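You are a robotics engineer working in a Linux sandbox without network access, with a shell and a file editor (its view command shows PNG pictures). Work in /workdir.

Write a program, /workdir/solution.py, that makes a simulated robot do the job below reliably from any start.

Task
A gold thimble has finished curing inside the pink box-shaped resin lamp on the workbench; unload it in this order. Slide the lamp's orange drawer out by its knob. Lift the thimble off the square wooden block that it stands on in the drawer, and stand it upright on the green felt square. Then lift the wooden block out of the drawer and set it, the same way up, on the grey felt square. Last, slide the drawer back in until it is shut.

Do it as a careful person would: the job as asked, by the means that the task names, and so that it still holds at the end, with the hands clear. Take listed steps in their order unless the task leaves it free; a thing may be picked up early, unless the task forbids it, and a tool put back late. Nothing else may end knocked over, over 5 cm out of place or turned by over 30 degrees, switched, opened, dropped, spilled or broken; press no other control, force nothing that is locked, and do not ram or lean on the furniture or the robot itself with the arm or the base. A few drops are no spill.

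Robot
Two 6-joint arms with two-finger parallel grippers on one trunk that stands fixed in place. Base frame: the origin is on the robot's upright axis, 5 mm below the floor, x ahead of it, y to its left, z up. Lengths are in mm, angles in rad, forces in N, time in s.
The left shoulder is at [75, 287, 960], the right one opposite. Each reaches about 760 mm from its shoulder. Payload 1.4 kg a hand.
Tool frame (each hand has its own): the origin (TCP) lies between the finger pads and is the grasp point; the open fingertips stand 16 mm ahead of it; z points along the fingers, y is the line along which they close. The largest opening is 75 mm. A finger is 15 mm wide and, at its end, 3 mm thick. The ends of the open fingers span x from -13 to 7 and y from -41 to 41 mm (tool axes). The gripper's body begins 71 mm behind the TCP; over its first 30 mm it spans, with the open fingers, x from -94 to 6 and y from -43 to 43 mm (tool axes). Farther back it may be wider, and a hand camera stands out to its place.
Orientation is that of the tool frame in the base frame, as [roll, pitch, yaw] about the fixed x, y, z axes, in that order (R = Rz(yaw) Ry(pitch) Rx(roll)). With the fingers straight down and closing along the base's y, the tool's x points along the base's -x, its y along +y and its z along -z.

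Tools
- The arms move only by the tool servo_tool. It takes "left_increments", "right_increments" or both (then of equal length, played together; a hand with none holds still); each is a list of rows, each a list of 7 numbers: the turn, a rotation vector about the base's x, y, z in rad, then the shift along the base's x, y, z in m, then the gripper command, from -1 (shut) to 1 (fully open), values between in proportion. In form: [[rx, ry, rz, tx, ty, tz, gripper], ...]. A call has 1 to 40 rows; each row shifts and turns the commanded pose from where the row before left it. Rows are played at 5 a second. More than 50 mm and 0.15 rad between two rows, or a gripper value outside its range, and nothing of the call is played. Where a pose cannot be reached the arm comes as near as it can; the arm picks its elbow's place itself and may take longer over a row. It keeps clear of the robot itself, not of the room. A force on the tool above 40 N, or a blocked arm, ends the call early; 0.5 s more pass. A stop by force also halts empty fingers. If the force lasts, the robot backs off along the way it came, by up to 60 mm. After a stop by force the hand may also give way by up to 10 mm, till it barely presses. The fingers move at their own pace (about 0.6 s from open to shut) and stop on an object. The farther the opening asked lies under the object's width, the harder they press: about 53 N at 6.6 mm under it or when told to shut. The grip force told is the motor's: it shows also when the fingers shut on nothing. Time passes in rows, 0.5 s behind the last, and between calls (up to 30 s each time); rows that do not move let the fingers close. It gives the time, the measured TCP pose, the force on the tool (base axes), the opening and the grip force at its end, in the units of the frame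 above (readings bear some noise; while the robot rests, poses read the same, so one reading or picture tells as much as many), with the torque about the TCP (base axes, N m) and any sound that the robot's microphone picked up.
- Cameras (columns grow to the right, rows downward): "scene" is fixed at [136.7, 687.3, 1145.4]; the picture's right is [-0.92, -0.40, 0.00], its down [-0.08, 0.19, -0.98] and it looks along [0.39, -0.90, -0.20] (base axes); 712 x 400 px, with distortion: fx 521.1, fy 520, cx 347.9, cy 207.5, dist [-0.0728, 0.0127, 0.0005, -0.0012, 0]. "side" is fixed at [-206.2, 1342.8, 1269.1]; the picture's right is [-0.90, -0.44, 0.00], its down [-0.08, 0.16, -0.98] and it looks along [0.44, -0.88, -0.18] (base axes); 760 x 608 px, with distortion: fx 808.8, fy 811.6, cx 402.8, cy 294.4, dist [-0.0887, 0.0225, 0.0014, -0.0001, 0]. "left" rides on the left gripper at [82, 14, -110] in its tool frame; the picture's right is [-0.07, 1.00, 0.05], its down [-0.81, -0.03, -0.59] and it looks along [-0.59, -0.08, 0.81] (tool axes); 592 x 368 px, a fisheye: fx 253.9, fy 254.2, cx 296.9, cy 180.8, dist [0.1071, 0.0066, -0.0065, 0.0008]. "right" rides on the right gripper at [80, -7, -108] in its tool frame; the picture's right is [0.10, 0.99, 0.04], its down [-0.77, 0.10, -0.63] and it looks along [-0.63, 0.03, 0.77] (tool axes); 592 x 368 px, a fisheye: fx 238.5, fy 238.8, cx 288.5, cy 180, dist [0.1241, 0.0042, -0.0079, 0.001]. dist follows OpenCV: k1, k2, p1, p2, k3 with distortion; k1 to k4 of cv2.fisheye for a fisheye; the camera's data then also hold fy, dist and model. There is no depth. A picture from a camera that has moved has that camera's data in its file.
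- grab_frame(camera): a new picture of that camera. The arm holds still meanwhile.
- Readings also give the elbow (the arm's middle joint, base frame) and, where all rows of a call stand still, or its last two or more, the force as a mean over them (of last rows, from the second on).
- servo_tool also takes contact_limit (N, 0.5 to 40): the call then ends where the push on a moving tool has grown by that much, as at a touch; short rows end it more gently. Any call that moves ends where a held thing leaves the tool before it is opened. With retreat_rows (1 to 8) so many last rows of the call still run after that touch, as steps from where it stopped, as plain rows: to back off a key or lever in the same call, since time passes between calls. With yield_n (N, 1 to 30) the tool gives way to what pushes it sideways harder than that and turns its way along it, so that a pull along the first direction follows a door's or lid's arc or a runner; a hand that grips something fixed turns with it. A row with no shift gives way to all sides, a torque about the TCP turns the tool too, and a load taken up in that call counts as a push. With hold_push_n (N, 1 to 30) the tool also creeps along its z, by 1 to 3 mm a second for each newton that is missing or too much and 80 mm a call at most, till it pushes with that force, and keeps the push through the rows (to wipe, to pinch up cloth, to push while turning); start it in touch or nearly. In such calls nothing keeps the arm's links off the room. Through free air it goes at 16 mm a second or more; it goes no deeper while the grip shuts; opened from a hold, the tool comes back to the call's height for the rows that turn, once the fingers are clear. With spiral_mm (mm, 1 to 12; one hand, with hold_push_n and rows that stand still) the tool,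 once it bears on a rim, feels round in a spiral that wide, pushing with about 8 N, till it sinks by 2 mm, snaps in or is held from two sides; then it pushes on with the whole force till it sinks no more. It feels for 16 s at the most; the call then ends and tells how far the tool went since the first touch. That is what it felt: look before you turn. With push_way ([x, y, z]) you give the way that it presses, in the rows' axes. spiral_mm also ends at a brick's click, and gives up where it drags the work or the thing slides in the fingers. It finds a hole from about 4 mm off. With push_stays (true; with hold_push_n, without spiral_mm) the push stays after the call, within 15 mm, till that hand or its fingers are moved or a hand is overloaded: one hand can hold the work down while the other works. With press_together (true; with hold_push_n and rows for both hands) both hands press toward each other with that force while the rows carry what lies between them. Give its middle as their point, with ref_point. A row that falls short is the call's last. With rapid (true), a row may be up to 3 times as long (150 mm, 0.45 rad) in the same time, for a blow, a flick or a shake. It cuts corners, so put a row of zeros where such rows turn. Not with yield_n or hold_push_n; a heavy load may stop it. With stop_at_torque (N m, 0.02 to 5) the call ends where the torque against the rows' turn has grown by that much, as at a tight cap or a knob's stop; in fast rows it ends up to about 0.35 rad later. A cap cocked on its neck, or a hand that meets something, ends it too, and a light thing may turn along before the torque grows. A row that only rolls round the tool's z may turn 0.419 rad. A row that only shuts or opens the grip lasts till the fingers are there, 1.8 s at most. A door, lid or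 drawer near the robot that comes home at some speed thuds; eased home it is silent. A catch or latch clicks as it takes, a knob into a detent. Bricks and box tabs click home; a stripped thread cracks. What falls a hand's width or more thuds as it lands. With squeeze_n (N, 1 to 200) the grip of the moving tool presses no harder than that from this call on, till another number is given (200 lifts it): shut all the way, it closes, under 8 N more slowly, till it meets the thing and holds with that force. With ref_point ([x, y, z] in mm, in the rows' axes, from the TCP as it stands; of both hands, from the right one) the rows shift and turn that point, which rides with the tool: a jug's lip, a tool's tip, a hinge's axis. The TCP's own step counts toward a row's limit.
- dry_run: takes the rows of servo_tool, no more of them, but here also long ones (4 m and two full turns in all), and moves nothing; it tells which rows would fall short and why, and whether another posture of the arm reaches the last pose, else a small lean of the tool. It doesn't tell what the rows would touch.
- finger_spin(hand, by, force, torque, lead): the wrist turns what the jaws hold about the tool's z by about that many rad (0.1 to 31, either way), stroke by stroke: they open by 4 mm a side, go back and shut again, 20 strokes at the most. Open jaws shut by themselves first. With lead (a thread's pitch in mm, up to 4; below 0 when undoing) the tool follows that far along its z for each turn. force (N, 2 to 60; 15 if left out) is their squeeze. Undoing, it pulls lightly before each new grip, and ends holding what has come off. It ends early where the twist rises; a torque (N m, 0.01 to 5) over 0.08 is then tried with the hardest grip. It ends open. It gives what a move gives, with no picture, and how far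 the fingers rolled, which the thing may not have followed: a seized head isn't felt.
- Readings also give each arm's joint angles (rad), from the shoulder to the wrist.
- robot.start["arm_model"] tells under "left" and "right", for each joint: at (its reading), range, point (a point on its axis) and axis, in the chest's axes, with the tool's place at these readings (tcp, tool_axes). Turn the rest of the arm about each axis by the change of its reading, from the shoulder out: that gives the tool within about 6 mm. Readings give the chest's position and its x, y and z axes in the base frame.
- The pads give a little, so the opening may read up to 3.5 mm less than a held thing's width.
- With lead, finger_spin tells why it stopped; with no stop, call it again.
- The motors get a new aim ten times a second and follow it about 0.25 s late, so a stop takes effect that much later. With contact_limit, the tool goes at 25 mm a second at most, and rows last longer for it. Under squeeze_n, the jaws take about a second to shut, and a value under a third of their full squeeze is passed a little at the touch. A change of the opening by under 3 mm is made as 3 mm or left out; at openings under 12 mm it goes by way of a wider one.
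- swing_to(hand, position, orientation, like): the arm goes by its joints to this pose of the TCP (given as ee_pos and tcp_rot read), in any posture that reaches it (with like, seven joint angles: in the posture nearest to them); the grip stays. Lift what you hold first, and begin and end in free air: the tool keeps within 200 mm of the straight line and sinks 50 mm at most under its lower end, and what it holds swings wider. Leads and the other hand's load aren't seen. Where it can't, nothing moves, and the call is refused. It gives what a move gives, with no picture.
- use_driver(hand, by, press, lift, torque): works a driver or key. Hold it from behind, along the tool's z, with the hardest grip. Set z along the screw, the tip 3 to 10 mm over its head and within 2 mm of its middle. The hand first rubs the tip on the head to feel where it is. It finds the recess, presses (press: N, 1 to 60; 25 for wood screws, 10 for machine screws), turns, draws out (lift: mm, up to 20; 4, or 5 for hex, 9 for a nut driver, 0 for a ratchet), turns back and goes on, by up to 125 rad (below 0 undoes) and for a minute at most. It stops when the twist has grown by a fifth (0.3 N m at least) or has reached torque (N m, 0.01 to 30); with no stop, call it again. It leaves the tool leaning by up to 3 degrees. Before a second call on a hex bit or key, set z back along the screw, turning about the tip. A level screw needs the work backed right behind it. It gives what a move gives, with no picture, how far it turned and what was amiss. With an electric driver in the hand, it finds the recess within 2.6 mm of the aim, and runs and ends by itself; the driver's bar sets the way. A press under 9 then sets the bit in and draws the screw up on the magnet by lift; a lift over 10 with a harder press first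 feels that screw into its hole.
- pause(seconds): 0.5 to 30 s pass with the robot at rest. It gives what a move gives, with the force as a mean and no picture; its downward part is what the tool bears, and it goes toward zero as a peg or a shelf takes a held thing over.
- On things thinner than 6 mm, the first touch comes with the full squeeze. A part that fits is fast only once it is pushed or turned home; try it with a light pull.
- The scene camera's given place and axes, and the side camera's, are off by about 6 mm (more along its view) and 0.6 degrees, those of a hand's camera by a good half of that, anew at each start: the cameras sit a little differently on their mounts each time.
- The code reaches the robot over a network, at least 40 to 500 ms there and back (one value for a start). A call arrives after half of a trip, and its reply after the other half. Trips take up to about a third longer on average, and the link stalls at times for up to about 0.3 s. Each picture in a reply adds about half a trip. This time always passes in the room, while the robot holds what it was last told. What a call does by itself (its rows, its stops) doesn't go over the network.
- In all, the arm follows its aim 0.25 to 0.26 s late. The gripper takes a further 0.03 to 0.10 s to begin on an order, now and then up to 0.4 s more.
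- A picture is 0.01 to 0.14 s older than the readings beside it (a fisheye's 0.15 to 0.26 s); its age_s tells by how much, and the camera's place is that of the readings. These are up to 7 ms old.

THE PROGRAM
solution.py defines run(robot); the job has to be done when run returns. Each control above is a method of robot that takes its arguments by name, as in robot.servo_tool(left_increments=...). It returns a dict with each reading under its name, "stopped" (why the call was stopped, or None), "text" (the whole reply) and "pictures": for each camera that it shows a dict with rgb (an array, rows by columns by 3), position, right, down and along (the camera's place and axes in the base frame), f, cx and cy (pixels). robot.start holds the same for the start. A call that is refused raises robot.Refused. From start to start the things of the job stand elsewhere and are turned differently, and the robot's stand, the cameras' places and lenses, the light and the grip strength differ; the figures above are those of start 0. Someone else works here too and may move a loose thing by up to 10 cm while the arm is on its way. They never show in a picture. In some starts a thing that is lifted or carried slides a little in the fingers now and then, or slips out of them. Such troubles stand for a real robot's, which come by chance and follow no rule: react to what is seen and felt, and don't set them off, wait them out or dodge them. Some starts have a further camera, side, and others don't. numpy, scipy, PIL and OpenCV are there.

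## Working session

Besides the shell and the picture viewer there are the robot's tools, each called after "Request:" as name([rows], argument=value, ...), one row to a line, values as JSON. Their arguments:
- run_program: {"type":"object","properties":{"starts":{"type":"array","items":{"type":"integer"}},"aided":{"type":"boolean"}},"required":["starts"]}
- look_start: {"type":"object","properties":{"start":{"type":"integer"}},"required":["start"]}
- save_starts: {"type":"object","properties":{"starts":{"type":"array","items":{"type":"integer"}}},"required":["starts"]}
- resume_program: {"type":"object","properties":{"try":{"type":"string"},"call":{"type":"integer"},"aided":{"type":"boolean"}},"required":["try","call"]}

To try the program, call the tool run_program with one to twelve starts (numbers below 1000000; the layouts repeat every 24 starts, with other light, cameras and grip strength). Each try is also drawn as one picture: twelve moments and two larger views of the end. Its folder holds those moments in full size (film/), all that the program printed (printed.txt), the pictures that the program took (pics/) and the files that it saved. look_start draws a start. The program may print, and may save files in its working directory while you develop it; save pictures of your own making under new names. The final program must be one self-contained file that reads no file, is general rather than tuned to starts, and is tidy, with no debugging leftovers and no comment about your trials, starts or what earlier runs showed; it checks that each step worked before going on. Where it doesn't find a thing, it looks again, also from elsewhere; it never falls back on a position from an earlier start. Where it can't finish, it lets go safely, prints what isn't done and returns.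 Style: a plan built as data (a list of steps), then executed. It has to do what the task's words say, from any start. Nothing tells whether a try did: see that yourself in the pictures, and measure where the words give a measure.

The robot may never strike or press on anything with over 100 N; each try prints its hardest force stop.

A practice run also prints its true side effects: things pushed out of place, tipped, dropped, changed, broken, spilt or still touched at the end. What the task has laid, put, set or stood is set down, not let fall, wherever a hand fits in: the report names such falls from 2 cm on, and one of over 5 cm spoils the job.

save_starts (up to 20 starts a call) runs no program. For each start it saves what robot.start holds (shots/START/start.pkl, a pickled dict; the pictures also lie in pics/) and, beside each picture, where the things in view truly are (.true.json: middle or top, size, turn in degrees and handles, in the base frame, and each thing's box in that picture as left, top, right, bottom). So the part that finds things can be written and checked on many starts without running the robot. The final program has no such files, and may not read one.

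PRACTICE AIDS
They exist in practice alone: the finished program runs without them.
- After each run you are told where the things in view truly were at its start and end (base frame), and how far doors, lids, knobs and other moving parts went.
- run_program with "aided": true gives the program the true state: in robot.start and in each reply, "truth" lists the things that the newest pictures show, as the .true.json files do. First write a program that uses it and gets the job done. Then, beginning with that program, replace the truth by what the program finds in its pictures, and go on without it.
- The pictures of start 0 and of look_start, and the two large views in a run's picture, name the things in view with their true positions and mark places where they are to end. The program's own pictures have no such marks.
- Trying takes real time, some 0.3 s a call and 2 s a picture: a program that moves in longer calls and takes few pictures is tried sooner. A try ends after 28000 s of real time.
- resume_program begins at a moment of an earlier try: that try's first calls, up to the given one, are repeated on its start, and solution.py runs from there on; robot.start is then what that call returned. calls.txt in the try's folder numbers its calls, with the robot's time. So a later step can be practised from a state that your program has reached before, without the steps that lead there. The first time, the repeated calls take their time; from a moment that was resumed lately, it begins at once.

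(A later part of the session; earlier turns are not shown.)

```bash
cd /workdir && ls && wc -l src/*.py && cat src/10_base.py src/15_shapes.py src/20_picture.py
```

```text
__pycache__
a1.py
a2.py
a3.py
a4.py
a5.py
a6.py
a7.py
a8.py
build.sh
cal.py
cam.py
col.py
data.py
dev.py
drop.py
drop2.py
e1.py
ed.py
exp2.py
explib.py
f.sh
g.sh
gm.py
h.sh
k1.py
k2.py
k3.py
kin.py
lag.py
lag2.py
lag3.py
ly.py
m.png
m2.png
mk.py
mont.py
off1.py
old
ov
ovl.py
pics
plantest.py
pnp.pkl
reach.py
replay.py
runs
sh2.py
shots
show.py
shp.py
sl.py
solution.py
src
src_012
src_015
src_019
start0
summ.py
t1.py
tr.py
v.sh
zoom.py
   92 src/10_base.py
   51 src/15_shapes.py
  149 src/20_picture.py
  117 src/30_arm.py
  320 src/40_scene.py
  195 src/50_plan.py
  363 src/60_job.py
 1287 total
from functools import cached_property
from itertools import combinations, product

import cv2
import numpy as np
from scipy.ndimage import gaussian_filter1d, map_coordinates
from scipy.spatial.transform import Rotation

X, Y, Z = np.eye(3)
DEG = np.pi / 180


class Failed(Exception):
    """A step did not come about."""


# ---------------------------------------------------------------- geometry

def turn(vector):
    """Rotation matrix of a rotation vector."""
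    return cv2.Rodrigues(np.asarray(vector, float))[0]


def turn_between(start, end):
    """Rotation vector, in base axes, that leads from one orientation to another."""
    return Rotation.from_matrix(end @ start.T).as_rotvec()


def unit(vectors):
    return vectors / (np.linalg.norm(vectors, axis=-1, keepdims=True) + 1e-12)


def heading(vector):
    return np.arctan2(vector[1], vector[0]) / DEG


def hand_axes(pitch, yaw):
    """Tool axes with the fingers raised by pitch from straight down, pointing along yaw (degrees)."""
    return turn(Z * yaw * DEG) @ turn(-Y * pitch * DEG) @ np.diag([-1.0, 1.0, -1.0])


class Pose:
    """A frame; `@` chains it with another frame or applies it to points."""

    def __init__(self, position=(0, 0, 0), axes=np.eye(3)):
        self.position, self.axes = np.asarray(position, float), axes

    def __matmul__(self, other):
        if isinstance(other, Pose):
            return Pose(self @ other.position, self.axes @ other.axes)
        return np.asarray(other) @ self.axes.T + self.position

    def inverse(self):
        return Pose(-self.position @ self.axes, self.axes.T)

    def moved(self, shift):
        return Pose(self.position + shift, self.axes)

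    def toward(self, other, share):
        return Pose(self.position + share * (other.position - self.position),
                    turn(share * turn_between(self.axes, other.axes)) @ self.axes)


def path(poses, stride):
    """Poses on the straight lines through these, at most `stride` mm (or stride / 300 rad) apart."""
    steps = poses[:1]
    for start, end in zip(poses, poses[1:]):
        length = max(np.linalg.norm(end.position - start.position),
                     300 * np.linalg.norm(turn_between(start.axes, end.axes)))
        steps += [start.toward(end, share) for share in np.linspace(0, 1, int(length / stride) + 2)[1:]]
    return steps


def corners(low, high):
    return np.array([[x, y, z] for x in (low[0], high[0]) for y in (low[1], high[1])
                     for z in (low[2], high[2])], float)


def lathe(profile, count=20):
    """Points of a body that is round about z, from (radius, height) pairs."""
    angles = np.arange(count) * 2 * np.pi / count
    return np.vstack([np.c_[r * np.cos(angles), r * np.sin(angles), np.full(count, h)] for r, h in profile])


def silhouette(points):
    """Indices of the points, given in a camera's axes, that go round a convex body's outline."""
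    ahead = unit(unit(points).sum(0))
    side = unit(np.cross(ahead, Y))
    flat = points @ np.c_[side, np.cross(ahead, side)] / np.maximum(points @ ahead, 1)[:, None]
    return cv2.convexHull((flat * 1000).astype(np.float32), clockwise=True, returnPoints=False)[:, 0]


# ---------------------------------------------------------------- shapes (mm)

class Shape:
    """Convex parts whose outlines bound a colour region; the last `holes` of them lie outside it."""

    def __init__(self, *parts, holes=0):
        self.points = np.vstack(parts)
        self.parts = np.split(np.arange(len(self.points)), np.cumsum([len(part) for part in parts])[:-1])
        self.senses = [1] * (len(parts) - holes) + [-1] * holes

    def edges(self, seen):
        """Start and end indices of the outline's edges, for the points as a camera sees them."""
        loops = [part[silhouette(seen[part])][::sense] for part, sense in zip(self.parts, self.senses)]
        return np.concatenate(loops), np.concatenate([np.roll(loop, -1) for loop in loops])


# The lamp's frame lies on the bench under the shut drawer's knob, x into the lamp, y to the left.
# The drawer's frame slides with the knob. Every other thing's frame is the middle of its foot.
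TRAVEL = 105
KNOB = np.array([1.4, 0, 34.3])
NEST = np.array([76, 0, 13.0])
FRONT_PLATE = ([21.5, -71.2, 8.2], [23.7, 71.2, 58.4])
HOUSING = ([25, -91, 0], [187, 91, 90])
BLOCK = ([-25, -25, 0], [25, 25, 24])
TRAY = ([22, -72, 7], [160, 72, 13])
PATCH = ([-39, -39, 0], [39, 39, 6])
BENCH = ([250, -500, -50], [850, 500, 0])
LYING_TILT = 99
FINGERTIP = np.array([6.0, 0, 16])
FINGER_OUTLINE = np.array([[-34.1, 0, -21.6], [-6.7, 0, 14.8], [4.9, 0, 16], [5.8, 2.6, 16],
                           [6.3, 7.3, -12.2], [6.3, 14.3, -29]])
BLOCK_EDGES = np.array([np.linspace(a, b, 11)[1::2] for a, b in combinations(corners(*BLOCK), 2) if (a != b).sum() == 1])
BLOCK_INSIDE = np.mgrid[-20:21:20, -20:21:20, 4:21:16].reshape(3, -1).T
ARC = np.c_[np.cos(np.arange(-75, 76, 25) * DEG), np.sin(np.arange(-75, 76, 25) * DEG)]
FELT = Shape(corners([-39, -39, 0], [39, 39, 4]), corners([-39, -39, 3.9], [39, 39, 4]))
SHAPES = {
    "drawer": Shape(corners(*FRONT_PLATE), lathe(ARC * (11.1, 6.2))[:, [2, 0, 1]] + KNOB,
                    lathe([(6.5, 18), (6.5, 20)])[:, [2, 0, 1]] + KNOB, holes=2),
    "lamp": Shape(corners([26.4, 22.5, 67.9], [26.5, 57.8, 82.9])),
    "green felt": FELT,
    "grey felt": FELT,
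    "thimble": Shape(lathe([(9.3, 0), (9.5, 1.5), (6.9, 18.5), (4.5, 20.8), (1.5, 22.4)])),
    "block": Shape(corners(*BLOCK)),
}


def fingers(opening):
    sides = [(FINGER_OUTLINE + Y * opening / 2) * (1, side, 1) for side in (1, -1)]
    return Shape(*[line[i:i + 2] for line in sides for i in range(len(line) - 1)])


# ---------------------------------------------------------------- pictures

def grown(mask, by):
    kernel = cv2.getStructuringElement(cv2.MORPH_ELLIPSE, (2 * by + 1, 2 * by + 1))
    return cv2.dilate(mask.view(np.uint8), kernel).view(bool)


def closed(mask, by):
    return ~grown(~grown(mask, by), by)


def regions(mask, least, most=12):
    """The largest connected parts of a mask."""
    _, labels, stats, _ = cv2.connectedComponentsWithStats(mask.view(np.uint8), connectivity=4)
    areas = stats[1:, cv2.CC_STAT_AREA]
    return [labels == i + 1 for i in np.argsort(-areas)[:most] if areas[i] >= least]


class Picture:
    """A frame of a hand's fisheye camera. It gives outlines: rays to edge points with their outward ways."""

    def __init__(self, data, tool):
        axes = Rotation.from_matrix(np.array([data["right"], data["down"], data["along"]], float).T).as_matrix()
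        self.mount = tool.inverse() @ Pose(data["position"], axes)
        self.lens = np.array([[data["f"], 0, data["cx"]], [0, data["fy"], data["cy"]], [0, 0, 1]], float)
        self.dist = np.array(data["dist"], float)
        self.rgb = cv2.GaussianBlur(np.asarray(data["rgb"], np.float32), (0, 0), 0.7)
        self.light = self.rgb.mean(2)
        hues = -np.diff(np.log(self.rgb + 6), axis=2)
        lit = hues[self.light >= np.median(self.light) / 2 + 10]
        white = np.median(lit[abs(lit[:, 1] - np.percentile(lit[:, 1], 12)) < 0.08], 0)
        self.red, self.yellow = red, yellow = np.moveaxis(hues - white, 2, 0)
        self.wood = (self.light > 40) & (abs(red - 0.17) < 0.15) & (abs(yellow - 0.45) < 0.28)
        wood_red, wood_yellow, self.bright = np.median(np.dstack([red, yellow, self.light])[self.wood], 0)
        self.dark = (self.light < 0.5 * self.bright) & (abs(red - 0.08) < 0.3) & (abs(yellow - 0.15) < 0.35)
        self.orange = closed((red > 0.38) & (yellow > 0.1) & (red + yellow > 0.75), 2)
        rich = (yellow > wood_yellow + 0.26) & (red > -0.1) & (red < 0.45)
        warm = red > 0.03 + wood_red / 2 + 0.085 * yellow
        self.gold, self.lemon = rich & warm, rich & ~warm
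        self.add_mirroring_gold(rich)

    def add_mirroring_gold(self, rich):
        """On the felt's yellow dot the gold takes on the dot's hue, but stays duller."""
        glow = self.rgb[..., 1] - self.rgb[..., 2]
        for region in regions(rich, 100):
            if self.lemon[region].mean() > 0.3:
                dull = region & (self.gold | (glow < 0.72 * np.percentile(glow[region & self.lemon], 75)))
                self.gold |= closed(~closed(~dull, 2), 7) & region

    def pixels(self, points):
        """Pixels of points that are given in the camera's axes."""
        off = np.hypot(points[:, 0], points[:, 1]) + 1e-9
        angle = np.arctan2(off, points[:, 2])
        radius = angle * np.polyval(np.r_[self.dist[::-1], 1], np.minimum(angle, 1.4) ** 2)
        return points[:, :2] * (radius / off)[:, None] @ self.lens[:2, :2] + self.lens[:2, 2]

    def rays(self, pixels):
        """Unit rays, in the camera's axes, through pixels."""
        flat = cv2.fisheye.undistortPoints(pixels.reshape(-1, 1, 2), self.lens, self.dist).reshape(-1, 2)
        return unit(np.c_[flat, np.ones(len(flat))])

    def covered(self, points):
        """Mask of what a convex body, given in the camera's axes, covers."""
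        mask = np.zeros(self.light.shape, np.uint8)
        loop = points[silhouette(points)]
        rim = np.vstack([loop + share * (np.roll(loop, 1, 0) - loop) for share in (0, 0.25, 0.5, 0.75)])
        if rim[:, 2].min() > 0:
            cv2.fillConvexPoly(mask, cv2.convexHull(self.pixels(rim).round().astype(np.int32)), 1)
        return mask.view(bool)

    def outline(self, mask, hidden, holes=False, channels=(0, 1, 2)):
        """Sub-pixel outline of a region, without the points next to something that may hide it."""
        found = [np.zeros((0, 2, 3))]
        steps = np.arange(-3, 3.01, 0.5)
        mode = cv2.RETR_LIST if holes else cv2.RETR_EXTERNAL
        for contour in cv2.findContours(mask.astype(np.uint8), mode, cv2.CHAIN_APPROX_NONE)[0]:
            if len(contour) < 14:
                continue
            points = gaussian_filter1d(contour[:, 0].astype(float), 1.5, axis=0, mode="wrap")
            along = unit(np.roll(points, -1, 0) - np.roll(points, 1, 0))[::2]
            points, outward = points[::2], np.c_[-along[:, 1], along[:, 0]]
            probes = (points[:, None] + outward[:, None] * steps[:, None]).transpose(2, 0, 1)[::-1]
            colour = np.stack([map_coordinates(self.rgb[..., c], probes, order=1, mode="nearest")
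                               for c in channels], -1)
            change = colour[:, -1] - colour[:, 0]
            slope = np.maximum(np.einsum("psc,pc->ps", np.diff(colour, axis=1), unit(change)), 0) ** 3
            shift = slope @ (steps[1:] - 0.25) / (slope.sum(1) + 1e-9)
            keep = (np.sqrt((change ** 2).mean(1)) > 8) & (abs(shift) < 2.2)
            keep &= (points > 3).all(1) & (points + 4 < mask.shape[::-1]).all(1)
            keep &= map_coordinates(hidden.view(np.uint8), probes[:, :, -1], order=0, mode="nearest") == 0
            points = points + outward * shift[:, None]
            rays = self.rays(points)
            found.append(np.stack([rays, unit(self.rays(points + outward) - rays)], 1)[keep])
        return np.vstack(found)

    @cached_property
    def creases(self):
        """For eight directions, how plainly an edge runs that way through each pixel, from 0 to 1."""
        down, right = np.gradient(cv2.GaussianBlur(np.log(self.rgb + 10), (0, 0), 0.8), axis=(0, 1))
        slopes = np.array([np.sqrt(((down * np.cos(a) - right * np.sin(a)) ** 2).mean(2)) for a in np.arange(8) * np.pi / 8])
        excess = (slopes - np.roll(slopes, 4, 0)).clip(0)
        return np.where(grown(self.orange | self.dark, 2), 0.2, excess / (excess + 0.03))

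    def block_scores(self, positions, axes):
        """For poses of the block in the camera's axes, how plainly its edges show around wooden faces."""
        points = positions[:, None] + np.vstack([BLOCK_EDGES.reshape(-1, 3), BLOCK_INSIDE]) @ axes.transpose(0, 2, 1)
        pixels = self.pixels(points.reshape(-1, 3)).reshape(len(points), -1, 2)
        framed = pixels.clip(0, np.array(self.light.shape[::-1]) - 1)
        columns, rows = np.moveaxis(framed.round().astype(int), 2, 0)
        along = np.gradient(pixels[:, :60].reshape(-1, 12, 5, 2), axis=2).reshape(-1, 60, 2)
        directions = (np.arctan2(along[..., 1], along[..., 0]) * 8 / np.pi).round().astype(int) % 8
        strengths = self.creases[directions, rows[:, :60], columns[:, :60]].reshape(-1, 12, 5).mean(2)
        eye, middles = -np.einsum("nc,nca->na", positions, axes), BLOCK_EDGES.mean(1)
        facing = ((eye[:, None] - middles) * np.round(middles - middles.mean(0)) > 0).any(2)
        wooden = (self.wood | self.gold | self.orange)[rows[:, 60:], columns[:, 60:]].mean(1)
        return (strengths * facing).sum(1) / facing.sum(1).clip(1) * wooden * (framed == pixels).all((1, 2))

    def felts(self, name, hidden):
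        """Outlines that may be the green or the grey felt: a coloured dot ringed by that cloth."""
        if name == "green felt":
            dots, cloth, dimmest = self.lemon, (self.red < -0.15) & (self.yellow > 0.1), 0.2
        else:
            dots = (self.red > 0.45) & (self.yellow < -0.12)
            cloth, dimmest = (abs(self.red) < 0.2) & (abs(self.yellow) < 0.17), 0.42
        for dot in regions(dots, 30):
            ring = grown(dot, 4) & ~grown(dot, 2)
            if cloth[ring].mean() < 0.4:
                continue
            level = np.median(self.light[ring & cloth])
            whole = cloth & (self.light > 0.55 * level) & (self.light < 1.5 * level) | grown(dot, 2)
            for region in regions(whole, 40):
                if level > dimmest * self.bright and region[dot].any():
                    yield self.outline(region, hidden | self.dark | self.gold | self.orange)

    def displays(self, near):
        """Outlines that may be the lamp's display: a cyan digit on black."""
        digit = (self.red < -0.2) & (self.yellow < 0.02) & (self.light > 0.6 * self.bright)
        whole = (self.light < 0.55 * self.bright) & (self.red + self.yellow < -0.12) | grown(digit, 2)
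        for region in regions(whole & near, 60, 3):
            if 0.02 < digit[region].mean() < 0.4:
                yield self.outline(region, self.dark)

    def drawers(self):
        """Outlines that may be the drawer's orange front, which a finger may cut in two."""
        for region in regions(self.orange, 200, 4):
            joined = [part for part in regions(self.orange, 60) if (part & grown(region, 25)).any()]
            yield self.outline(np.any(joined, 0), self.dark, holes=True)
```

```bash
cd /workdir && cat src/30_arm.py src/40_scene.py
```

```text
# ---------------------------------------------------------------- arms

FRICTION_LAG = np.array([4, 3, 2, 6, 6, 3]) * 1e-3      # rad by which a moving joint trails its command
LAG_BY_REACH = np.array([0, 16, 10, 0, 0, 0]) * 1e-6    # more of that for each mm that the arm reaches out
STIFFNESS = np.array([80, 80, 80, 10, 10, 10]) * 1e3    # N mm per rad
MOST_LEAD = 0.68                                        # rad, over all joints, by which a command may press
WIDE_OPEN = 75


class Chain:
    """Kinematics of one arm."""

    def __init__(self, model, chest):
        self.used = [i for i, (low, high) in enumerate(model["range"]) if high > low]
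        self.rest, self.limits = np.array(model["at"])[self.used], np.array(model["range"])[self.used].T
        self.points = chest @ np.array(model["point"])[self.used]
        self.axes = unit(np.array(model["axis"])[self.used]) @ chest.axes.T
        self.tool = chest @ Pose(model["tcp"], Rotation.from_matrix(np.array(model["tool_axes"]).T).as_matrix())

    def links(self, joints):
        """The tool's pose, and each joint's place and axis."""
        link, points, axes = Pose(), [], []
        for point, axis, angle in zip(self.points, self.axes, joints - self.rest):
            points.append(link @ point)
            axes.append(link.axes @ axis)
            spin = turn(axis * angle)
            link = link @ Pose(point - spin @ point, spin)
        return link @ self.tool, np.array(points), np.array(axes)

    def pose(self, joints):
        return self.links(joints)[0]

    def solve(self, goal, joints=(0, 0.8, 1.2, 0.5, 1.57, 0)):
        """Joint angles that come nearest to a pose, and whether they reach it."""
        for _ in range(25):
            tool, points, axes = self.links(joints)
            miss = np.r_[goal.position - tool.position, 200 * turn_between(tool.axes, goal.axes)]
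            if np.linalg.norm(miss) < 0.05:
                break
            slopes = np.c_[np.cross(axes, tool.position - points), 200 * axes]
            change = slopes @ np.linalg.solve(slopes.T @ slopes + 25 * np.eye(6), miss)
            joints = np.clip(joints + change * min(1, 0.4 / abs(change).max()), *self.limits)
        return joints, np.linalg.norm(miss) < 0.5


class Arm:
    """One arm as its motors read it. Its command leads the soft joints by their friction and load."""

    def __init__(self, robot, name, readings):
        self.robot, self.name, self.readings = robot, name, readings
        self.side = 1 if name == "left" else -1
        chest = Pose(readings["chest position"], np.array(readings["chest axes"], float).T)
        self.chain = Chain(readings["arm_model"][name], chest)
        self.shoulder = self.chain.points[0]
        self.command, self.asked_opening, self.resting_joints = self.pose(), WIDE_OPEN, None
        self.camera_place = self.pose().inverse() @ readings["pictures"][name]["position"]

    def read(self, what):
        return np.array(self.readings[f"{self.name}_{what}"], float)

    def pose(self):
        return Pose(self.read("ee_pos"), Rotation.from_euler("xyz", self.read("tcp_rot")).as_matrix())

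    def joints(self):
        return self.chain.solve(self.pose(), self.read("joint angles")[self.chain.used])[0]

    def play(self, commands, stride=40, **options):
        """Lead the command through these poses."""
        poses = path([self.command] + list(commands), stride)
        grip = 2 * self.asked_opening / WIDE_OPEN - 1
        rows = [np.r_[turn_between(a.axes, b.axes), (b.position - a.position) / 1000, grip].tolist()
                for a, b in zip(poses, poses[1:])]
        for first in range(0, len(rows), 40):
            reply = self.robot.servo_tool(**{f"{self.name}_increments": rows[first:first + 40]}, **options)
            self.readings.update(reply)
            if reply["stopped"]:
                self.command = self.pose()
                raise Failed(reply["stopped"])
        self.command = poses[-1]

    def move(self, goals, stride):
        """Go through free air, in straight lines at `stride` mm a row, to where the joints read these angles."""
        joints, commands = self.joints(), []
        lag = self.chain.solve(self.command, joints)[0] - joints
        for goal in goals:
            line = path([self.chain.pose(joints), self.chain.pose(goal)], stride)
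            for pose, blend in zip(line[1:], np.linspace(joints, goal, len(line))[1:]):
                onward = self.chain.solve(Pose(pose.position, self.chain.pose(blend).axes), blend)[0]
                most = FRICTION_LAG + LAG_BY_REACH * np.linalg.norm((pose.position - self.shoulder)[:2])
                lag, joints = np.clip(lag + 2.5 * (onward - joints), -most, most), onward
                commands.append(self.chain.pose(joints + lag))
        self.resting_joints = None
        self.play(commands)

    def trim(self, joints):
        """Correct the reckoned command if a move through free air has ended far from these joint angles."""
        goal, pose = self.chain.pose(joints), self.pose()
        shift, spin = pose.position - goal.position, turn_between(goal.axes, pose.axes)
        if np.linalg.norm(shift) > 5 or np.linalg.norm(spin) > 1.5 * DEG:
            self.command = Pose(self.command.position + shift, turn(spin) @ self.command.axes)

    def press(self, force):
        """Let the fingertips, where they rest, bear on something with this force."""
        if self.resting_joints is None:
            self.resting_joints = self.joints()
        tool, points, axes = self.chain.links(self.resting_joints)
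        lead = np.cross(axes, tool @ FINGERTIP - points) @ force / STIFFNESS
        strained = self.resting_joints + lead / max(1, abs(lead).sum() / MOST_LEAD)
        present = self.chain.solve(self.command, self.resting_joints)[0]
        count = int(abs(strained - present).sum() / 0.07) + 2
        self.play(map(self.chain.pose, np.linspace(present, strained, count)[1:]))

    def grip(self, opening, **options):
        self.asked_opening = min(opening, WIDE_OPEN)
        self.play([self.command] * 5, **options)


# ---------------------------------------------------------------- where things are

PIXEL = 1 / 250    # rad
SUPPORTS = [("block", BLOCK), ("drawer", TRAY), ("green felt", PATCH), ("grey felt", PATCH), ("bench", BENCH)]
CLEARLY_SEEN = {"thimble": 0.55, "block": 0.3}
THIMBLE_POSTURES = [np.eye(3)] + [turn(Z * yaw * DEG) @ turn(Y * LYING_TILT * DEG) for yaw in range(0, 360, 20)]


class Belief:
    """A Gaussian over named groups of numbers (mm and degrees)."""

    def __init__(self, slots, mean, spread):
        self.slots, self.mean, self.spread = slots, mean, spread

    @classmethod
    def of(cls, deviations):
        ends = np.cumsum([len(values) for values in deviations.values()])
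        slots = dict(zip(deviations, np.split(np.arange(ends[-1]), ends[:-1])))
        return cls(slots, np.zeros(ends[-1]), np.diag(np.concatenate(list(deviations.values())) ** 2.0))

    def __getitem__(self, name):
        return self.mean[self.slots[name]]

    def deviations(self, name):
        return np.sqrt(np.diag(self.spread)[self.slots[name]])

    def at(self, mean):
        return Belief(self.slots, mean, self.spread)

    def reset(self, name, values, deviations):
        """This belief with one group set anew."""
        slot, mean, spread = self.slots[name], self.mean.copy(), self.spread.copy()
        spread[slot] = spread[:, slot] = 0
        mean[slot], spread[slot, slot] = values, np.square(deviations)
        return Belief(self.slots, mean, spread)

    def loosened(self, name, deviations):
        """This belief with one group less certain."""
        slot, spread = self.slots[name], self.spread.copy()
        spread[slot, slot] += np.square(deviations)
        return Belief(self.slots, self.mean, spread)


def edge_misses(shape, points, slopes, outline):
    """Pair outline points with a shape's edges: their offsets and distances in pixels, and the offsets' slopes."""
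    first, second = shape.edges(points)
    rays, outward = outline[:, 0], outline[:, 1]
    normals = np.cross(points[first], points[second])
    lengths = np.linalg.norm(normals, axis=1) + 1e-9
    normals /= lengths[:, None]
    offsets = rays @ normals.T
    beyond = np.maximum(rays @ np.cross(unit(points[first]), normals).T,
                        rays @ np.cross(normals, unit(points[second])).T).clip(0)
    gaps, skew = np.hypot(offsets, beyond) / PIXEL, 1 - outward @ normals.T
    edge = (gaps + 60 * (skew - 0.15).clip(0)).argmin(1)
    pairs = np.arange(len(rays)), edge
    rows = (np.einsum("spc,pc->ps", slopes[:, first[edge]], np.cross(points[second[edge]], rays))
            + np.einsum("spc,pc->ps", slopes[:, second[edge]], np.cross(rays, points[first[edge]])))
    return offsets[pairs] / PIXEL, gaps[pairs], rows / lengths[edge, None] / PIXEL


def fit(prior, groups, shape, seen, outline):
    """Kalman update that lays a shape on an outline. `seen` gives its points in the camera's axes for a belief.

    Returns the new belief, how many outline points agree with it, and how surprising it is.
    """
    free = np.concatenate([prior.slots[name] for name in groups])
    firmness = np.linalg.inv(prior.spread[np.ix_(free, free)])
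    carry = prior.spread[:, free] @ firmness
    change = np.zeros(len(free))
    for tolerances in ((30, 20), (12, 8, 5), (4, 3, 2), (1.5, 1.5, 1.5)):
        base, mean = change, prior.mean + carry @ change
        points = seen(prior.at(mean))
        slopes = np.array([(seen(prior.at(mean + 0.01 * nudge)) - points) / 0.01 for nudge in np.eye(len(mean))[free]])
        for tolerance in tolerances:
            offsets, gaps, rows = edge_misses(shape, points + np.tensordot(change - base, slopes, 1), slopes, outline)
            weights = 1 / (1 + (gaps / tolerance) ** 2) ** 2 / (tolerance * max(1.5, len(outline) / 50))
            total = firmness + rows.T @ (rows * weights[:, None])
            change = change - np.linalg.solve(total, firmness @ change + rows.T @ (weights * offsets))
    spread = prior.spread + carry @ (np.linalg.inv(total) - prior.spread[np.ix_(free, free)]) @ carry.T
    belief = Belief(prior.slots, prior.mean + carry @ change, (spread + spread.T) / 2)
    return belief, int((gaps < 1.3).sum()), change @ firmness @ change


class Scene:
    """Where the things are, and how far each hand and its camera are off their readings."""

    PLAY = [0.12, 0.12, 0.12, 0.25, 0.35, 0.35]
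    ANYWHERE = [150, 150, 40]

    def __init__(self, robot, arms):
        self.robot, self.arms = robot, arms
        deviations = {"bench": [40], "lamp": self.ANYWHERE, "slide": [10], "green felt": self.ANYWHERE,
                      "grey felt": self.ANYWHERE, "block": [2, 2, 0.5, 0.1, 0.1, 2],
                      "thimble": [6, 6, 0.5, 0.1, 0.1, 0.1], "thimble size": [6, 6]}
        for name in arms:
            deviations.update({f"{name} joints": [1, 2.5, 2.5, 2.5, 2.5, 3.5], f"{name} sag": [1, 1, 1],
                               f"{name} play": self.PLAY, f"{name} mount": [3, 2.5, 3, 0.35, 0.35, 0.35]})
        self.belief = Belief.of(deviations)
        self.belief.mean[self.belief.slots["bench"]] = robot.start["chest position"][2] - 100
        self.carrier = {"thimble": "drawer", "block": "drawer"}
        self.seat = {"thimble": Pose(NEST + Z * BLOCK[1][2]), "block": Pose(NEST)}
        self.found, self.lost = set(), set()
        self.looked_from = {name: arm.joints() for name, arm in arms.items()}

    @property
    def slide(self):
        return self.belief["slide"][0]

    def joint_error(self, arm, joints, belief):
        points = arm.chain.links(joints)[1]
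        levers = np.linalg.norm((points[5] - points[1:4])[:, :2], axis=1) / 300
        sag = np.r_[0, belief[f"{arm.name} sag"] * levers, 0, 0]
        return (belief[f"{arm.name} joints"] + belief[f"{arm.name} play"] + sag) * DEG

    def joints_for(self, arm, goal, elbow_bend):
        """What the joints have to read for the hand to be truly at a pose; None if that is at or beyond their limits."""
        true, reached = arm.chain.solve(goal)
        joints = true - self.joint_error(arm, true - self.joint_error(arm, true, self.belief), self.belief)
        spare = np.minimum(joints - arm.chain.limits[0], arm.chain.limits[1] - joints).min()
        return joints if reached and joints[2] > elbow_bend and spare > elbow_bend - 0.38 else None

    def pose(self, name, belief=None, joints=None):
        """The frame of a thing or a hand."""
        belief = belief or self.belief
        if name in self.arms:
            arm = self.arms[name]
            joints = arm.joints() if joints is None else joints
            return arm.chain.pose(joints + self.joint_error(arm, joints, belief))
        if name == "bench":
            return Pose(Z * belief["bench"])
        if name == "drawer":
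            return self.pose("lamp", belief) @ Pose(-X * belief["slide"])
        values = belief[name]
        if name in self.carrier:
            seat, carrier = self.seat[name], self.pose(self.carrier[name], belief, joints)
            return carrier @ Pose(seat.position + values[:3], turn(values[3:] * DEG) @ seat.axes)
        return Pose(np.r_[values[:2], belief["bench"]], turn(Z * values[2] * DEG))

    def groups(self, name):
        """The groups of the belief that the frame of a thing or a hand hangs on."""
        if name in self.arms:
            return [f"{name} {part}" for part in ("joints", "sag", "play", "mount")]
        if name in self.carrier:
            return [name, "thimble size"] + self.groups(self.carrier[name])
        return ["bench", "lamp", "slide"] if name == "drawer" else ["bench", name]

    def put(self, name, carrier, pose, deviations):
        """From now on the thing rides, at this pose, with a hand or the drawer, or rests on the bench."""
        self.carrier[name], self.seat[name] = carrier, self.pose(carrier).inverse() @ pose
        self.belief = self.belief.reset(name, 0, deviations)

    def loosen(self, name, deviations):
        self.belief = self.belief.loosened(name, deviations)

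    def landing(self, name, origin, ray, height):
        """Where a ray meets the middle of a thing that rests on something, and what carries the thing there."""
        for support, (low, high) in SUPPORTS:
            frame = self.pose(support)
            spot = origin + ray * (frame.position[2] + high[2] + height - origin[2]) / min(ray[2], -1e-3)
            local = (frame.inverse() @ spot)[:2]
            if support != name and (local > low[:2]).all() and (local < high[:2]).all():
                return spot, "drawer" if "drawer" in (support, self.carrier.get(support)) else "bench"
        return None, None

    def look(self, arm):
        """Take a picture with a hand's camera and learn from it."""
        view = View(self, arm, Picture(self.robot.grab_frame(camera=arm.name)["pictures"][arm.name], arm.pose()))
        self.belief = self.belief.reset(f"{arm.name} play", 0, self.PLAY)
        self.loosen(f"{arm.name} joints", 0.3 * np.sqrt(abs(view.joints - self.looked_from[arm.name])))
        self.looked_from[arm.name] = view.joints
        for name in ("lamp", "green felt", "grey felt"):
            self.loosen(name, [0.7, 0.7, 0.2])
        for name, carrier in self.carrier.items():
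            self.loosen(name, [1.5, 0.3, 1.5, 1, 3, 1] if carrier in self.arms else [0.5, 0.5, 0, 0, 0, 0.5])
        self.loosen("slide", 0.5)
        view.learn()
        self.found |= view.sighted
        return view


class View:
    """One picture's evidence about the scene."""

    def __init__(self, scene, arm, picture):
        self.scene, self.arm, self.picture, self.joints = scene, arm, picture, arm.joints()
        self.sighted = set()

    def mount(self, belief):
        error, mount = belief[f"{self.arm.name} mount"], self.picture.mount
        return Pose(mount.position + error[:3], turn(error[3:] * DEG) @ mount.axes)

    def camera(self, belief):
        return self.scene.pose(self.arm.name, belief, self.joints) @ self.mount(belief)

    def seen(self, name, belief, points=None, pose=None):
        """Points of a thing in the camera's axes."""
        points = SHAPES[name].points if points is None else points
        if name == "thimble":
            points = points * (1 + belief["thimble size"][[0, 0, 1]] / 100)
        return self.camera(belief).inverse() @ (pose or self.scene.pose(name, belief, self.joints)) @ points

    def around(self, name, margin):
        """Mask of the picture within a margin (mm) of where a thing should be."""
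        points = SHAPES[name].points
        box = corners(points.min(0) - margin, points.max(0) + margin)
        return self.picture.covered(self.seen(name, self.scene.belief, box))

    def match(self, name, outline, prior=None, least=20, share=0.5):
        """Take an outline for this thing if it fits, and learn from it."""
        if len(outline) < least:
            return False
        groups = dict.fromkeys(self.scene.groups(self.arm.name) + self.scene.groups(name))
        belief, agreeing, surprise = fit(prior or self.scene.belief, groups, SHAPES[name],
                                         lambda belief: self.seen(name, belief), outline)
        good = agreeing >= max(least, share * len(outline)) and surprise < 45
        if good:
            self.scene.belief = belief
            self.sighted.add(name)
        return good

    def spot(self, outline, height):
        """Where an outline's middle is if it is at this height over the bench; None if that is out of the work area."""
        camera = self.camera(self.scene.belief)
        ray = camera.axes @ outline[:, 0].sum(0)
        if ray[2] < 0:
            spot = camera.position + ray * (self.scene.belief["bench"][0] + height - camera.position[2]) / ray[2]
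            if 250 < spot[0] < 850 and abs(spot[1]) < 480:
                return spot
        return None

    def locate(self, name, group, outlines, height):
        """Find a thing that stands on the bench: where it was, or else wherever it is now."""
        scene, outlines = self.scene, list(outlines)
        if name in scene.found and any(self.match(name, outline) for outline in outlines):
            return True
        for outline in outlines:
            spot = self.spot(outline, height)
            if spot is not None:
                start = scene.belief[group] + np.r_[(spot - scene.pose(name).position)[:2], 0]
                if self.match(name, outline, scene.belief.reset(group, start, scene.ANYWHERE), 26, 0.65):
                    return True
        return False

    def learn_mount(self):
        """Correct the camera's place on the hand by the outline of the empty fingers."""
        opening = self.arm.read("grip_width")
        if opening < 30 or self.arm.asked_opening < 30:
            return
        shape, scene = fingers(opening), self.scene
        points = self.mount(scene.belief).inverse() @ shape.points
        near = grown(np.any([self.picture.covered(half) for half in np.split(points, 2)], 0), 14)
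        outline = self.picture.outline(self.picture.dark, ~near, holes=True)
        if len(outline) > 60:
            belief, agreeing, surprise = fit(scene.belief, [f"{self.arm.name} mount"], shape,
                                             lambda belief: self.mount(belief).inverse() @ shape.points, outline)
            if agreeing > 90 and surprise < 45:
                scene.belief = belief

    def thimble_guesses(self, near, radius):
        """For each posture of the thimble, how well it covers a gold patch near a place, and its pose there."""
        scene, picture, camera = self.scene, self.picture, self.camera(self.scene.belief)
        guesses = [(0, None)] * len(THIMBLE_POSTURES)
        for region in regions(picture.gold, 40):
            ray = camera.axes @ picture.rays(np.argwhere(region).mean(0)[::-1].copy())[0]
            middle = scene.landing("thimble", camera.position, ray, 9.5)[0]
            if middle is None or np.linalg.norm(middle - near) > 3 * radius:
                continue
            for index, axes in enumerate(THIMBLE_POSTURES):
                pose = Pose(middle - 9.5 * axes[:, 2], axes)
                cover = picture.covered(self.seen("thimble", scene.belief, pose=pose))
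                overlap = (cover & region).sum() / (cover | region).sum()
                if overlap > guesses[index][0]:
                    guesses[index] = overlap, pose
        return guesses

    def block_guess(self, pose, deviations, count):
        """How well the block's edges show at best near a pose, and its pose there."""
        camera = self.camera(self.scene.belief)
        random = np.random.default_rng(0)
        changes = random.normal(size=(count, 6)) * deviations
        for step in (4, 2.5, 1.5, 0.8, 0.4, 0):
            axes = Rotation.from_rotvec(changes[:, 3:] * DEG).as_matrix() @ pose.axes
            scores = self.picture.block_scores(camera.inverse() @ (pose.position + changes[:, :3]), camera.axes.T @ axes)
            best = np.argsort(0.004 * ((changes / deviations) ** 2).sum(1) - scores)[:40]
            guess = scores[best[0]], Pose(pose.position + changes[best[0], :3], axes[best[0]])
            changes = changes[best].repeat(20, 0) + random.normal(size=(800, 6)) * np.minimum(step, deviations / 2)
        return guess

    def guesses(self, name, near, radius):
        if name == "thimble":
            return self.thimble_guesses(near, radius)
        foot = np.r_[near[:2], self.scene.belief["bench"] + 8]
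        return [self.block_guess(Pose(foot), np.array([radius, radius, 5, 2, 2, 90]), 400 * radius)]

    def learn_block(self, hidden):
        deviations = np.hypot(self.scene.belief.deviations("block"), [2, 2, 1, 0.3, 0.3, 1])
        score, pose = self.block_guess(self.scene.pose("block"), deviations, 800)
        if score > CLEARLY_SEEN["block"]:
            region = self.picture.covered(self.seen("block", self.scene.belief, pose=pose))
            self.match("block", self.picture.outline(region, hidden), least=12)

    def learn(self):
        scene, picture = self.scene, self.picture
        self.learn_mount()
        self.locate("drawer", "lamp", picture.drawers(), KNOB[2])
        for name in ("green felt", "grey felt"):
            self.locate(name, name, picture.felts(name, self.around("block", 3)), PATCH[1][2])
        if "drawer" in self.sighted | scene.found:
            any(self.match("lamp", outline, least=12) for outline in picture.displays(self.around("lamp", 40)))
        hidden = picture.dark | grown(picture.orange, 3)
        in_the_open = ["bench"] + ["drawer"] * bool(scene.slide > 60)
        if scene.carrier["thimble"] in in_the_open + [self.arm.name] and "thimble" not in scene.lost:
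            near = self.around("thimble", 8)
            for region in regions(picture.gold & near, 40, 1):
                self.match("thimble", picture.outline(region, hidden | ~near, channels=[2]), least=12)
        if scene.carrier["block"] in in_the_open and "block" not in scene.lost:
            self.learn_block(hidden | self.around("thimble", 2))
```

```bash
cd /workdir && cat src/50_plan.py
```

```text
# ---------------------------------------------------------------- choosing hand poses

FELTS = {"thimble": "green felt", "block": "grey felt"}
# For each thing: the opening to come with, the grip in N, and the widths at which the fingers may stop on it.
GRIPS = {
    "thimble": dict(opening=40, squeeze=20, widths=(7, 25)),
    "block": dict(opening=WIDE_OPEN, squeeze=30, widths=(43, 56)),
    "knob": dict(opening=40, squeeze=35, widths=(16, 25)),
}
HALF_OUT, JUST_OUT, FULLY_OUT = 50, 88, 100
KNOB_ROOM = (KNOB - (6, 32, 14), KNOB + (20, 32, 10))
NEIGHBOURS = [([-45, 170, 0], [200, 400, 150]), ([-10, -400, 0], [200, -125, 70])]
SOLIDS = [("lamp", HOUSING), ("lamp", NEIGHBOURS[0]), ("lamp", NEIGHBOURS[1]), ("bench", BENCH),
          ("drawer", FRONT_PLATE), ("drawer", KNOB_ROOM), ("drawer", TRAY),
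          ("thimble", ([-9, -9, 0], [9, 9, 23])), ("block", BLOCK)]
HULLS = {"thimble": lathe([(10, 2), (9, 10), (7, 20)], 12),
         "block": np.mgrid[-25:26:10, -25:26:10, 2:25:22].reshape(3, -1).T}
FINGER_SKIN = np.linspace(np.linspace([(-7, 0, 15), (-7, 2.6, 15)], [(6, 0, 16), (6, 2.6, 16)], 4),
                          np.linspace([(-85, 0, -66), (-85, 20, -66)], [(6, 0, -66), (6, 22, -66)], 4), 14).reshape(-1, 3)
GRIPPER_BODY = np.mgrid[-94:7:20, -43:44:43, -101:-70:30].reshape(3, -1).T
CAMERA_RADIUS = 20
CLUTTER_HEIGHT = 9
TOO_COSTLY = 400


def tightness(room):
    return 2 * (6 - room).clip(0) ** 2


class Solids:
    """Boxes to keep clear of: the known things, the fingers' room at the knob, and the bench beside the lamp."""

    def __init__(self, scene):
        self.boxes = [(name, scene.pose(name).inverse(), low, high) for name, (low, high) in SOLIDS]
        self.bench = scene.belief["bench"][0]

    def room(self, points, shifts, apart):
        """For each shift of a set of points, its distance to the nearest solid except those named."""
        nearest = np.full(len(shifts), np.inf)
        for name, inverse, low, high in self.boxes:
            if name not in apart:
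                local = inverse @ (shifts[:, None] + points)
                outside = np.maximum(low - local, local - high)
                distances = np.linalg.norm(outside.clip(0), axis=2) + outside.max(2).clip(max=0)
                nearest = np.minimum(nearest, distances.min(1))
        return nearest

    def crowding(self, arm, pose, opening, apart, shifts=np.zeros((1, 3))):
        """For each shift of a hand, the cost of its fingers, body and camera coming near to other things."""
        finger, camera = FINGER_SKIN + Y * opening / 2, pose @ [arm.camera_place]
        rooms = [self.room(pose @ np.vstack([finger, finger * (1, -1, 1)]), shifts, apart + ["bench"]),
                 self.room(pose @ GRIPPER_BODY, shifts, apart) - 7,
                 self.room(camera, shifts, apart) - CAMERA_RADIUS,
                 (camera + shifts)[:, 2] - self.bench - CLUTTER_HEIGHT - CAMERA_RADIUS]
        return sum(map(tightness, rooms))


def cheapest(options, weigh):
    """The outcome of the best of (cost, ...) options; `weigh` gives an option's further cost and its outcome."""
    least, best = TOO_COSTLY, None
    for cost, *option in sorted(options, key=lambda entry: entry[0]):
        if cost < least:
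            further, outcome = weigh(*option)
            if cost + further < least:
                least, best = cost + further, outcome
    if best is None:
        raise Failed("no hand can get there")
    return best


def strain(scene, arm, *poses):
    """A cost that rules out poses which an arm does not reach with ease."""
    return TOO_COSTLY * any(scene.joints_for(arm, pose, elbow_bend=0.52) is None for pose in poses)


def bearing(arm, position):
    return heading(position - arm.shoulder)


def fingertips_at(position, axes):
    return Pose(position - axes @ FINGERTIP, axes)


def stand_off(pose, back, up):
    """A hand's pose drawn back and up, without moving along the line on which the fingers close."""
    ahead = unit(np.cross(pose.axes[:, 1], Z))
    return pose.moved(np.cross(ahead, pose.axes[:, 1]) * up - ahead * back)


def plan_opening(scene, names):
    """How far the drawer may stay out without being in the way of these things on their felts."""
    opening = FULLY_OUT
    for name, (low, high) in product(names, (FRONT_PLATE, KNOB_ROOM)):
        ahead, aside, _ = scene.pose("lamp").inverse() @ scene.pose(FELTS[name]).position
        radius = HULLS[name][:, 0].max() - 2
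        if abs(aside) < high[1] + radius:
            opening = min(opening, low[0] - ahead - radius)
    return max(opening, JUST_OUT)


def plan_rest(scene, arm):
    """Where, in the lamp's frame, the steadying hand rests: on the front left of the top, far from the start key."""
    lamp, spot = scene.pose("lamp"), np.array([55, 40, HOUSING[1][2]])
    yaw = min(-28, bearing(arm, lamp @ spot) - heading(lamp.axes[:, 0]))

    def weigh(rest):
        return strain(scene, arm, lamp @ rest, lamp @ rest.moved(Z * 20)), rest

    return cheapest([(pitch, fingertips_at(spot, hand_axes(pitch, yaw))) for pitch in range(42, 88, 3)], weigh)


def knob_holds():
    """Ways to take the knob, rolled away from the steadying hand, as (cost, hand pose in the drawer's frame)."""
    for pitch, roll, yaw in product(range(37, 78, 3), (28, 36, 46), range(-16, 25, 8)):
        axes = turn(Z * yaw * DEG) @ turn(X * roll * DEG) @ hand_axes(pitch, 0)
        yield abs(pitch - 46) + abs(roll - 36) / 3 + abs(yaw), Pose(KNOB - 6 * axes[:, 2], axes)


def plan_knob_grasp(scene, arm, opening, present):
    """The grasp with which to slide the drawer to an opening; the present one, if there is one and it will do."""
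    lamp, solids = scene.pose("lamp"), Solids(scene)
    stroke = -np.outer(np.linspace(min(scene.slide, opening) - 6, max(scene.slide, opening), 8), lamp.axes[:, 0])
    apart = ["drawer"] + [name for name in scene.carrier if scene.carrier[name] == "drawer"]

    def weigh(grasp):
        crowded = solids.crowding(arm, lamp @ grasp, GRIPS["knob"]["opening"], apart, stroke).max()
        return crowded + strain(scene, arm, lamp @ grasp.moved(X * 10)), grasp

    return cheapest([*knob_holds(), *[(-15, present)] * bool(present)], weigh)


def holds(name, thing, straight):
    """Ways to take a thing, as (cost, hand pose), for an arm that comes from this direction."""
    if name == "block":
        facing = heading(thing.axes[:, 0])
        for quarter, skew, short, pitch in product(range(4), (0, 6, 12), (0, 5, 10), range(18, 64, 3)):
            swing = (facing + 90 * quarter - straight + 180) % 360 - 180
            yaw = straight + swing - skew * np.sign(swing)
            tips = thing.position + turn(Z * yaw * DEG) @ (4 - short, 0, 11)
            if abs(swing) < 70:
                yield abs(pitch - 36) + skew + short / 2 + abs(swing) / 10, fingertips_at(tips, hand_axes(pitch, yaw))
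    elif thing.axes[2, 2] > 0.7:
        for swing, pitch in product(range(-45, 46, 15), range(18, 64, 3)):
            tips = thing.position + turn(Z * (straight + swing) * DEG) @ ((pitch - 43) / 4, 0, 4.5)
            yield abs(pitch - 36) + abs(swing) / 5, fingertips_at(tips, hand_axes(pitch, straight + swing))
    else:
        for sense, roll, pitch in product((1, -1), (0, -16, 16), range(-36, 57, 4)):
            axes = turn(thing.axes[:, 2] * roll * DEG) @ hand_axes(pitch, heading(sense * thing.axes[:, 2]))
            depth = (7 - 6.5 * abs(np.sin(pitch * DEG))) / np.cos(pitch * DEG)
            too_flat = abs(pitch + sense * LYING_TILT - 8) - 42
            cost = too_flat if too_flat < 20 else 60 + abs(pitch - 30) / 4
            yield cost + abs(roll), Pose(thing @ (Z * 12) + axes[:, 2] * (depth - FINGERTIP[2]), axes)


def plan_grasp(scene, name):
    """The arm and its grasp, in the thing's frame, with which a thing can be taken to its felt."""
    thing, target, solids = scene.pose(name), scene.pose(FELTS[name]).position, Solids(scene)
    apart = [name] + ["block"] * bool(thing.position[2] > scene.pose("block").position[2] + 20)

    def weigh(arm, grasp):
        cost = (strain(scene, arm, grasp, grasp.moved(Z * 40))
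                or solids.crowding(arm, grasp, GRIPS[name]["opening"], apart)[0])
        return cost, (arm, thing.inverse() @ grasp)

    arms = [arm for arm in scene.arms.values()
            if not strain(scene, arm, fingertips_at(target + Z * 30, hand_axes(52, bearing(arm, target))))]
    return cheapest([(cost + np.linalg.norm(target - arm.shoulder) / 20, arm, grasp) for arm in arms
                     for cost, grasp in holds(name, thing, bearing(arm, thing.position))], weigh)


def plan_set_down(scene, arm, name, opening):
    """The hand's pose that stands the held thing as near to its felt's middle as the drawer allows.

    A thimble that was taken lying and cannot be turned upright is laid down so that the next grasp can do it.
    """
    top, solids = scene.pose(FELTS[name]) @ (Z * PATCH[1][2]), Solids(scene)
    grasp = scene.pose(name).inverse() @ scene.pose(arm.name)
    straight = bearing(arm, top) - heading(np.cross(grasp.axes[:, 1], Z))
    shifts = lathe([(radius, 0) for radius in range(0, 31, 3)], 16)[15:]

    def weigh(swing, lean):
        axes = turn(Z * (straight + swing) * DEG) @ turn(grasp.axes[:, 1] * lean * DEG)
        stand = Pose(top + Z * 9 * abs(np.sin(lean * DEG)) - 10 * axes[:, 2] * (X + Y), axes)
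        if strain(scene, arm, stand @ grasp, stand.moved(Z * 30) @ grasp):
            return TOO_COSTLY, None
        costs = (np.linalg.norm(shifts, axis=1) + solids.crowding(arm, stand @ grasp, opening, [name], shifts)
                 + tightness(solids.room(stand @ HULLS[name], shifts, [name, "bench"])))
        still_to_do = (100 + 40 * axes[:, 2] @ unit(top - arm.shoulder)) * (abs(lean) == LYING_TILT)
        return costs.min() + still_to_do, stand.moved(shifts[costs.argmin()]) @ grasp

    leans = [0, 5, 10] + [15, 20, -5, -10, -15, -20, LYING_TILT, -LYING_TILT] * (name == "thimble")
    return cheapest([(abs(swing) / 10 + (swing / 30) ** 2 + abs(lean), swing, lean)
                     for swing, lean in product(range(-135, 136, 15), leans)], weigh)
```

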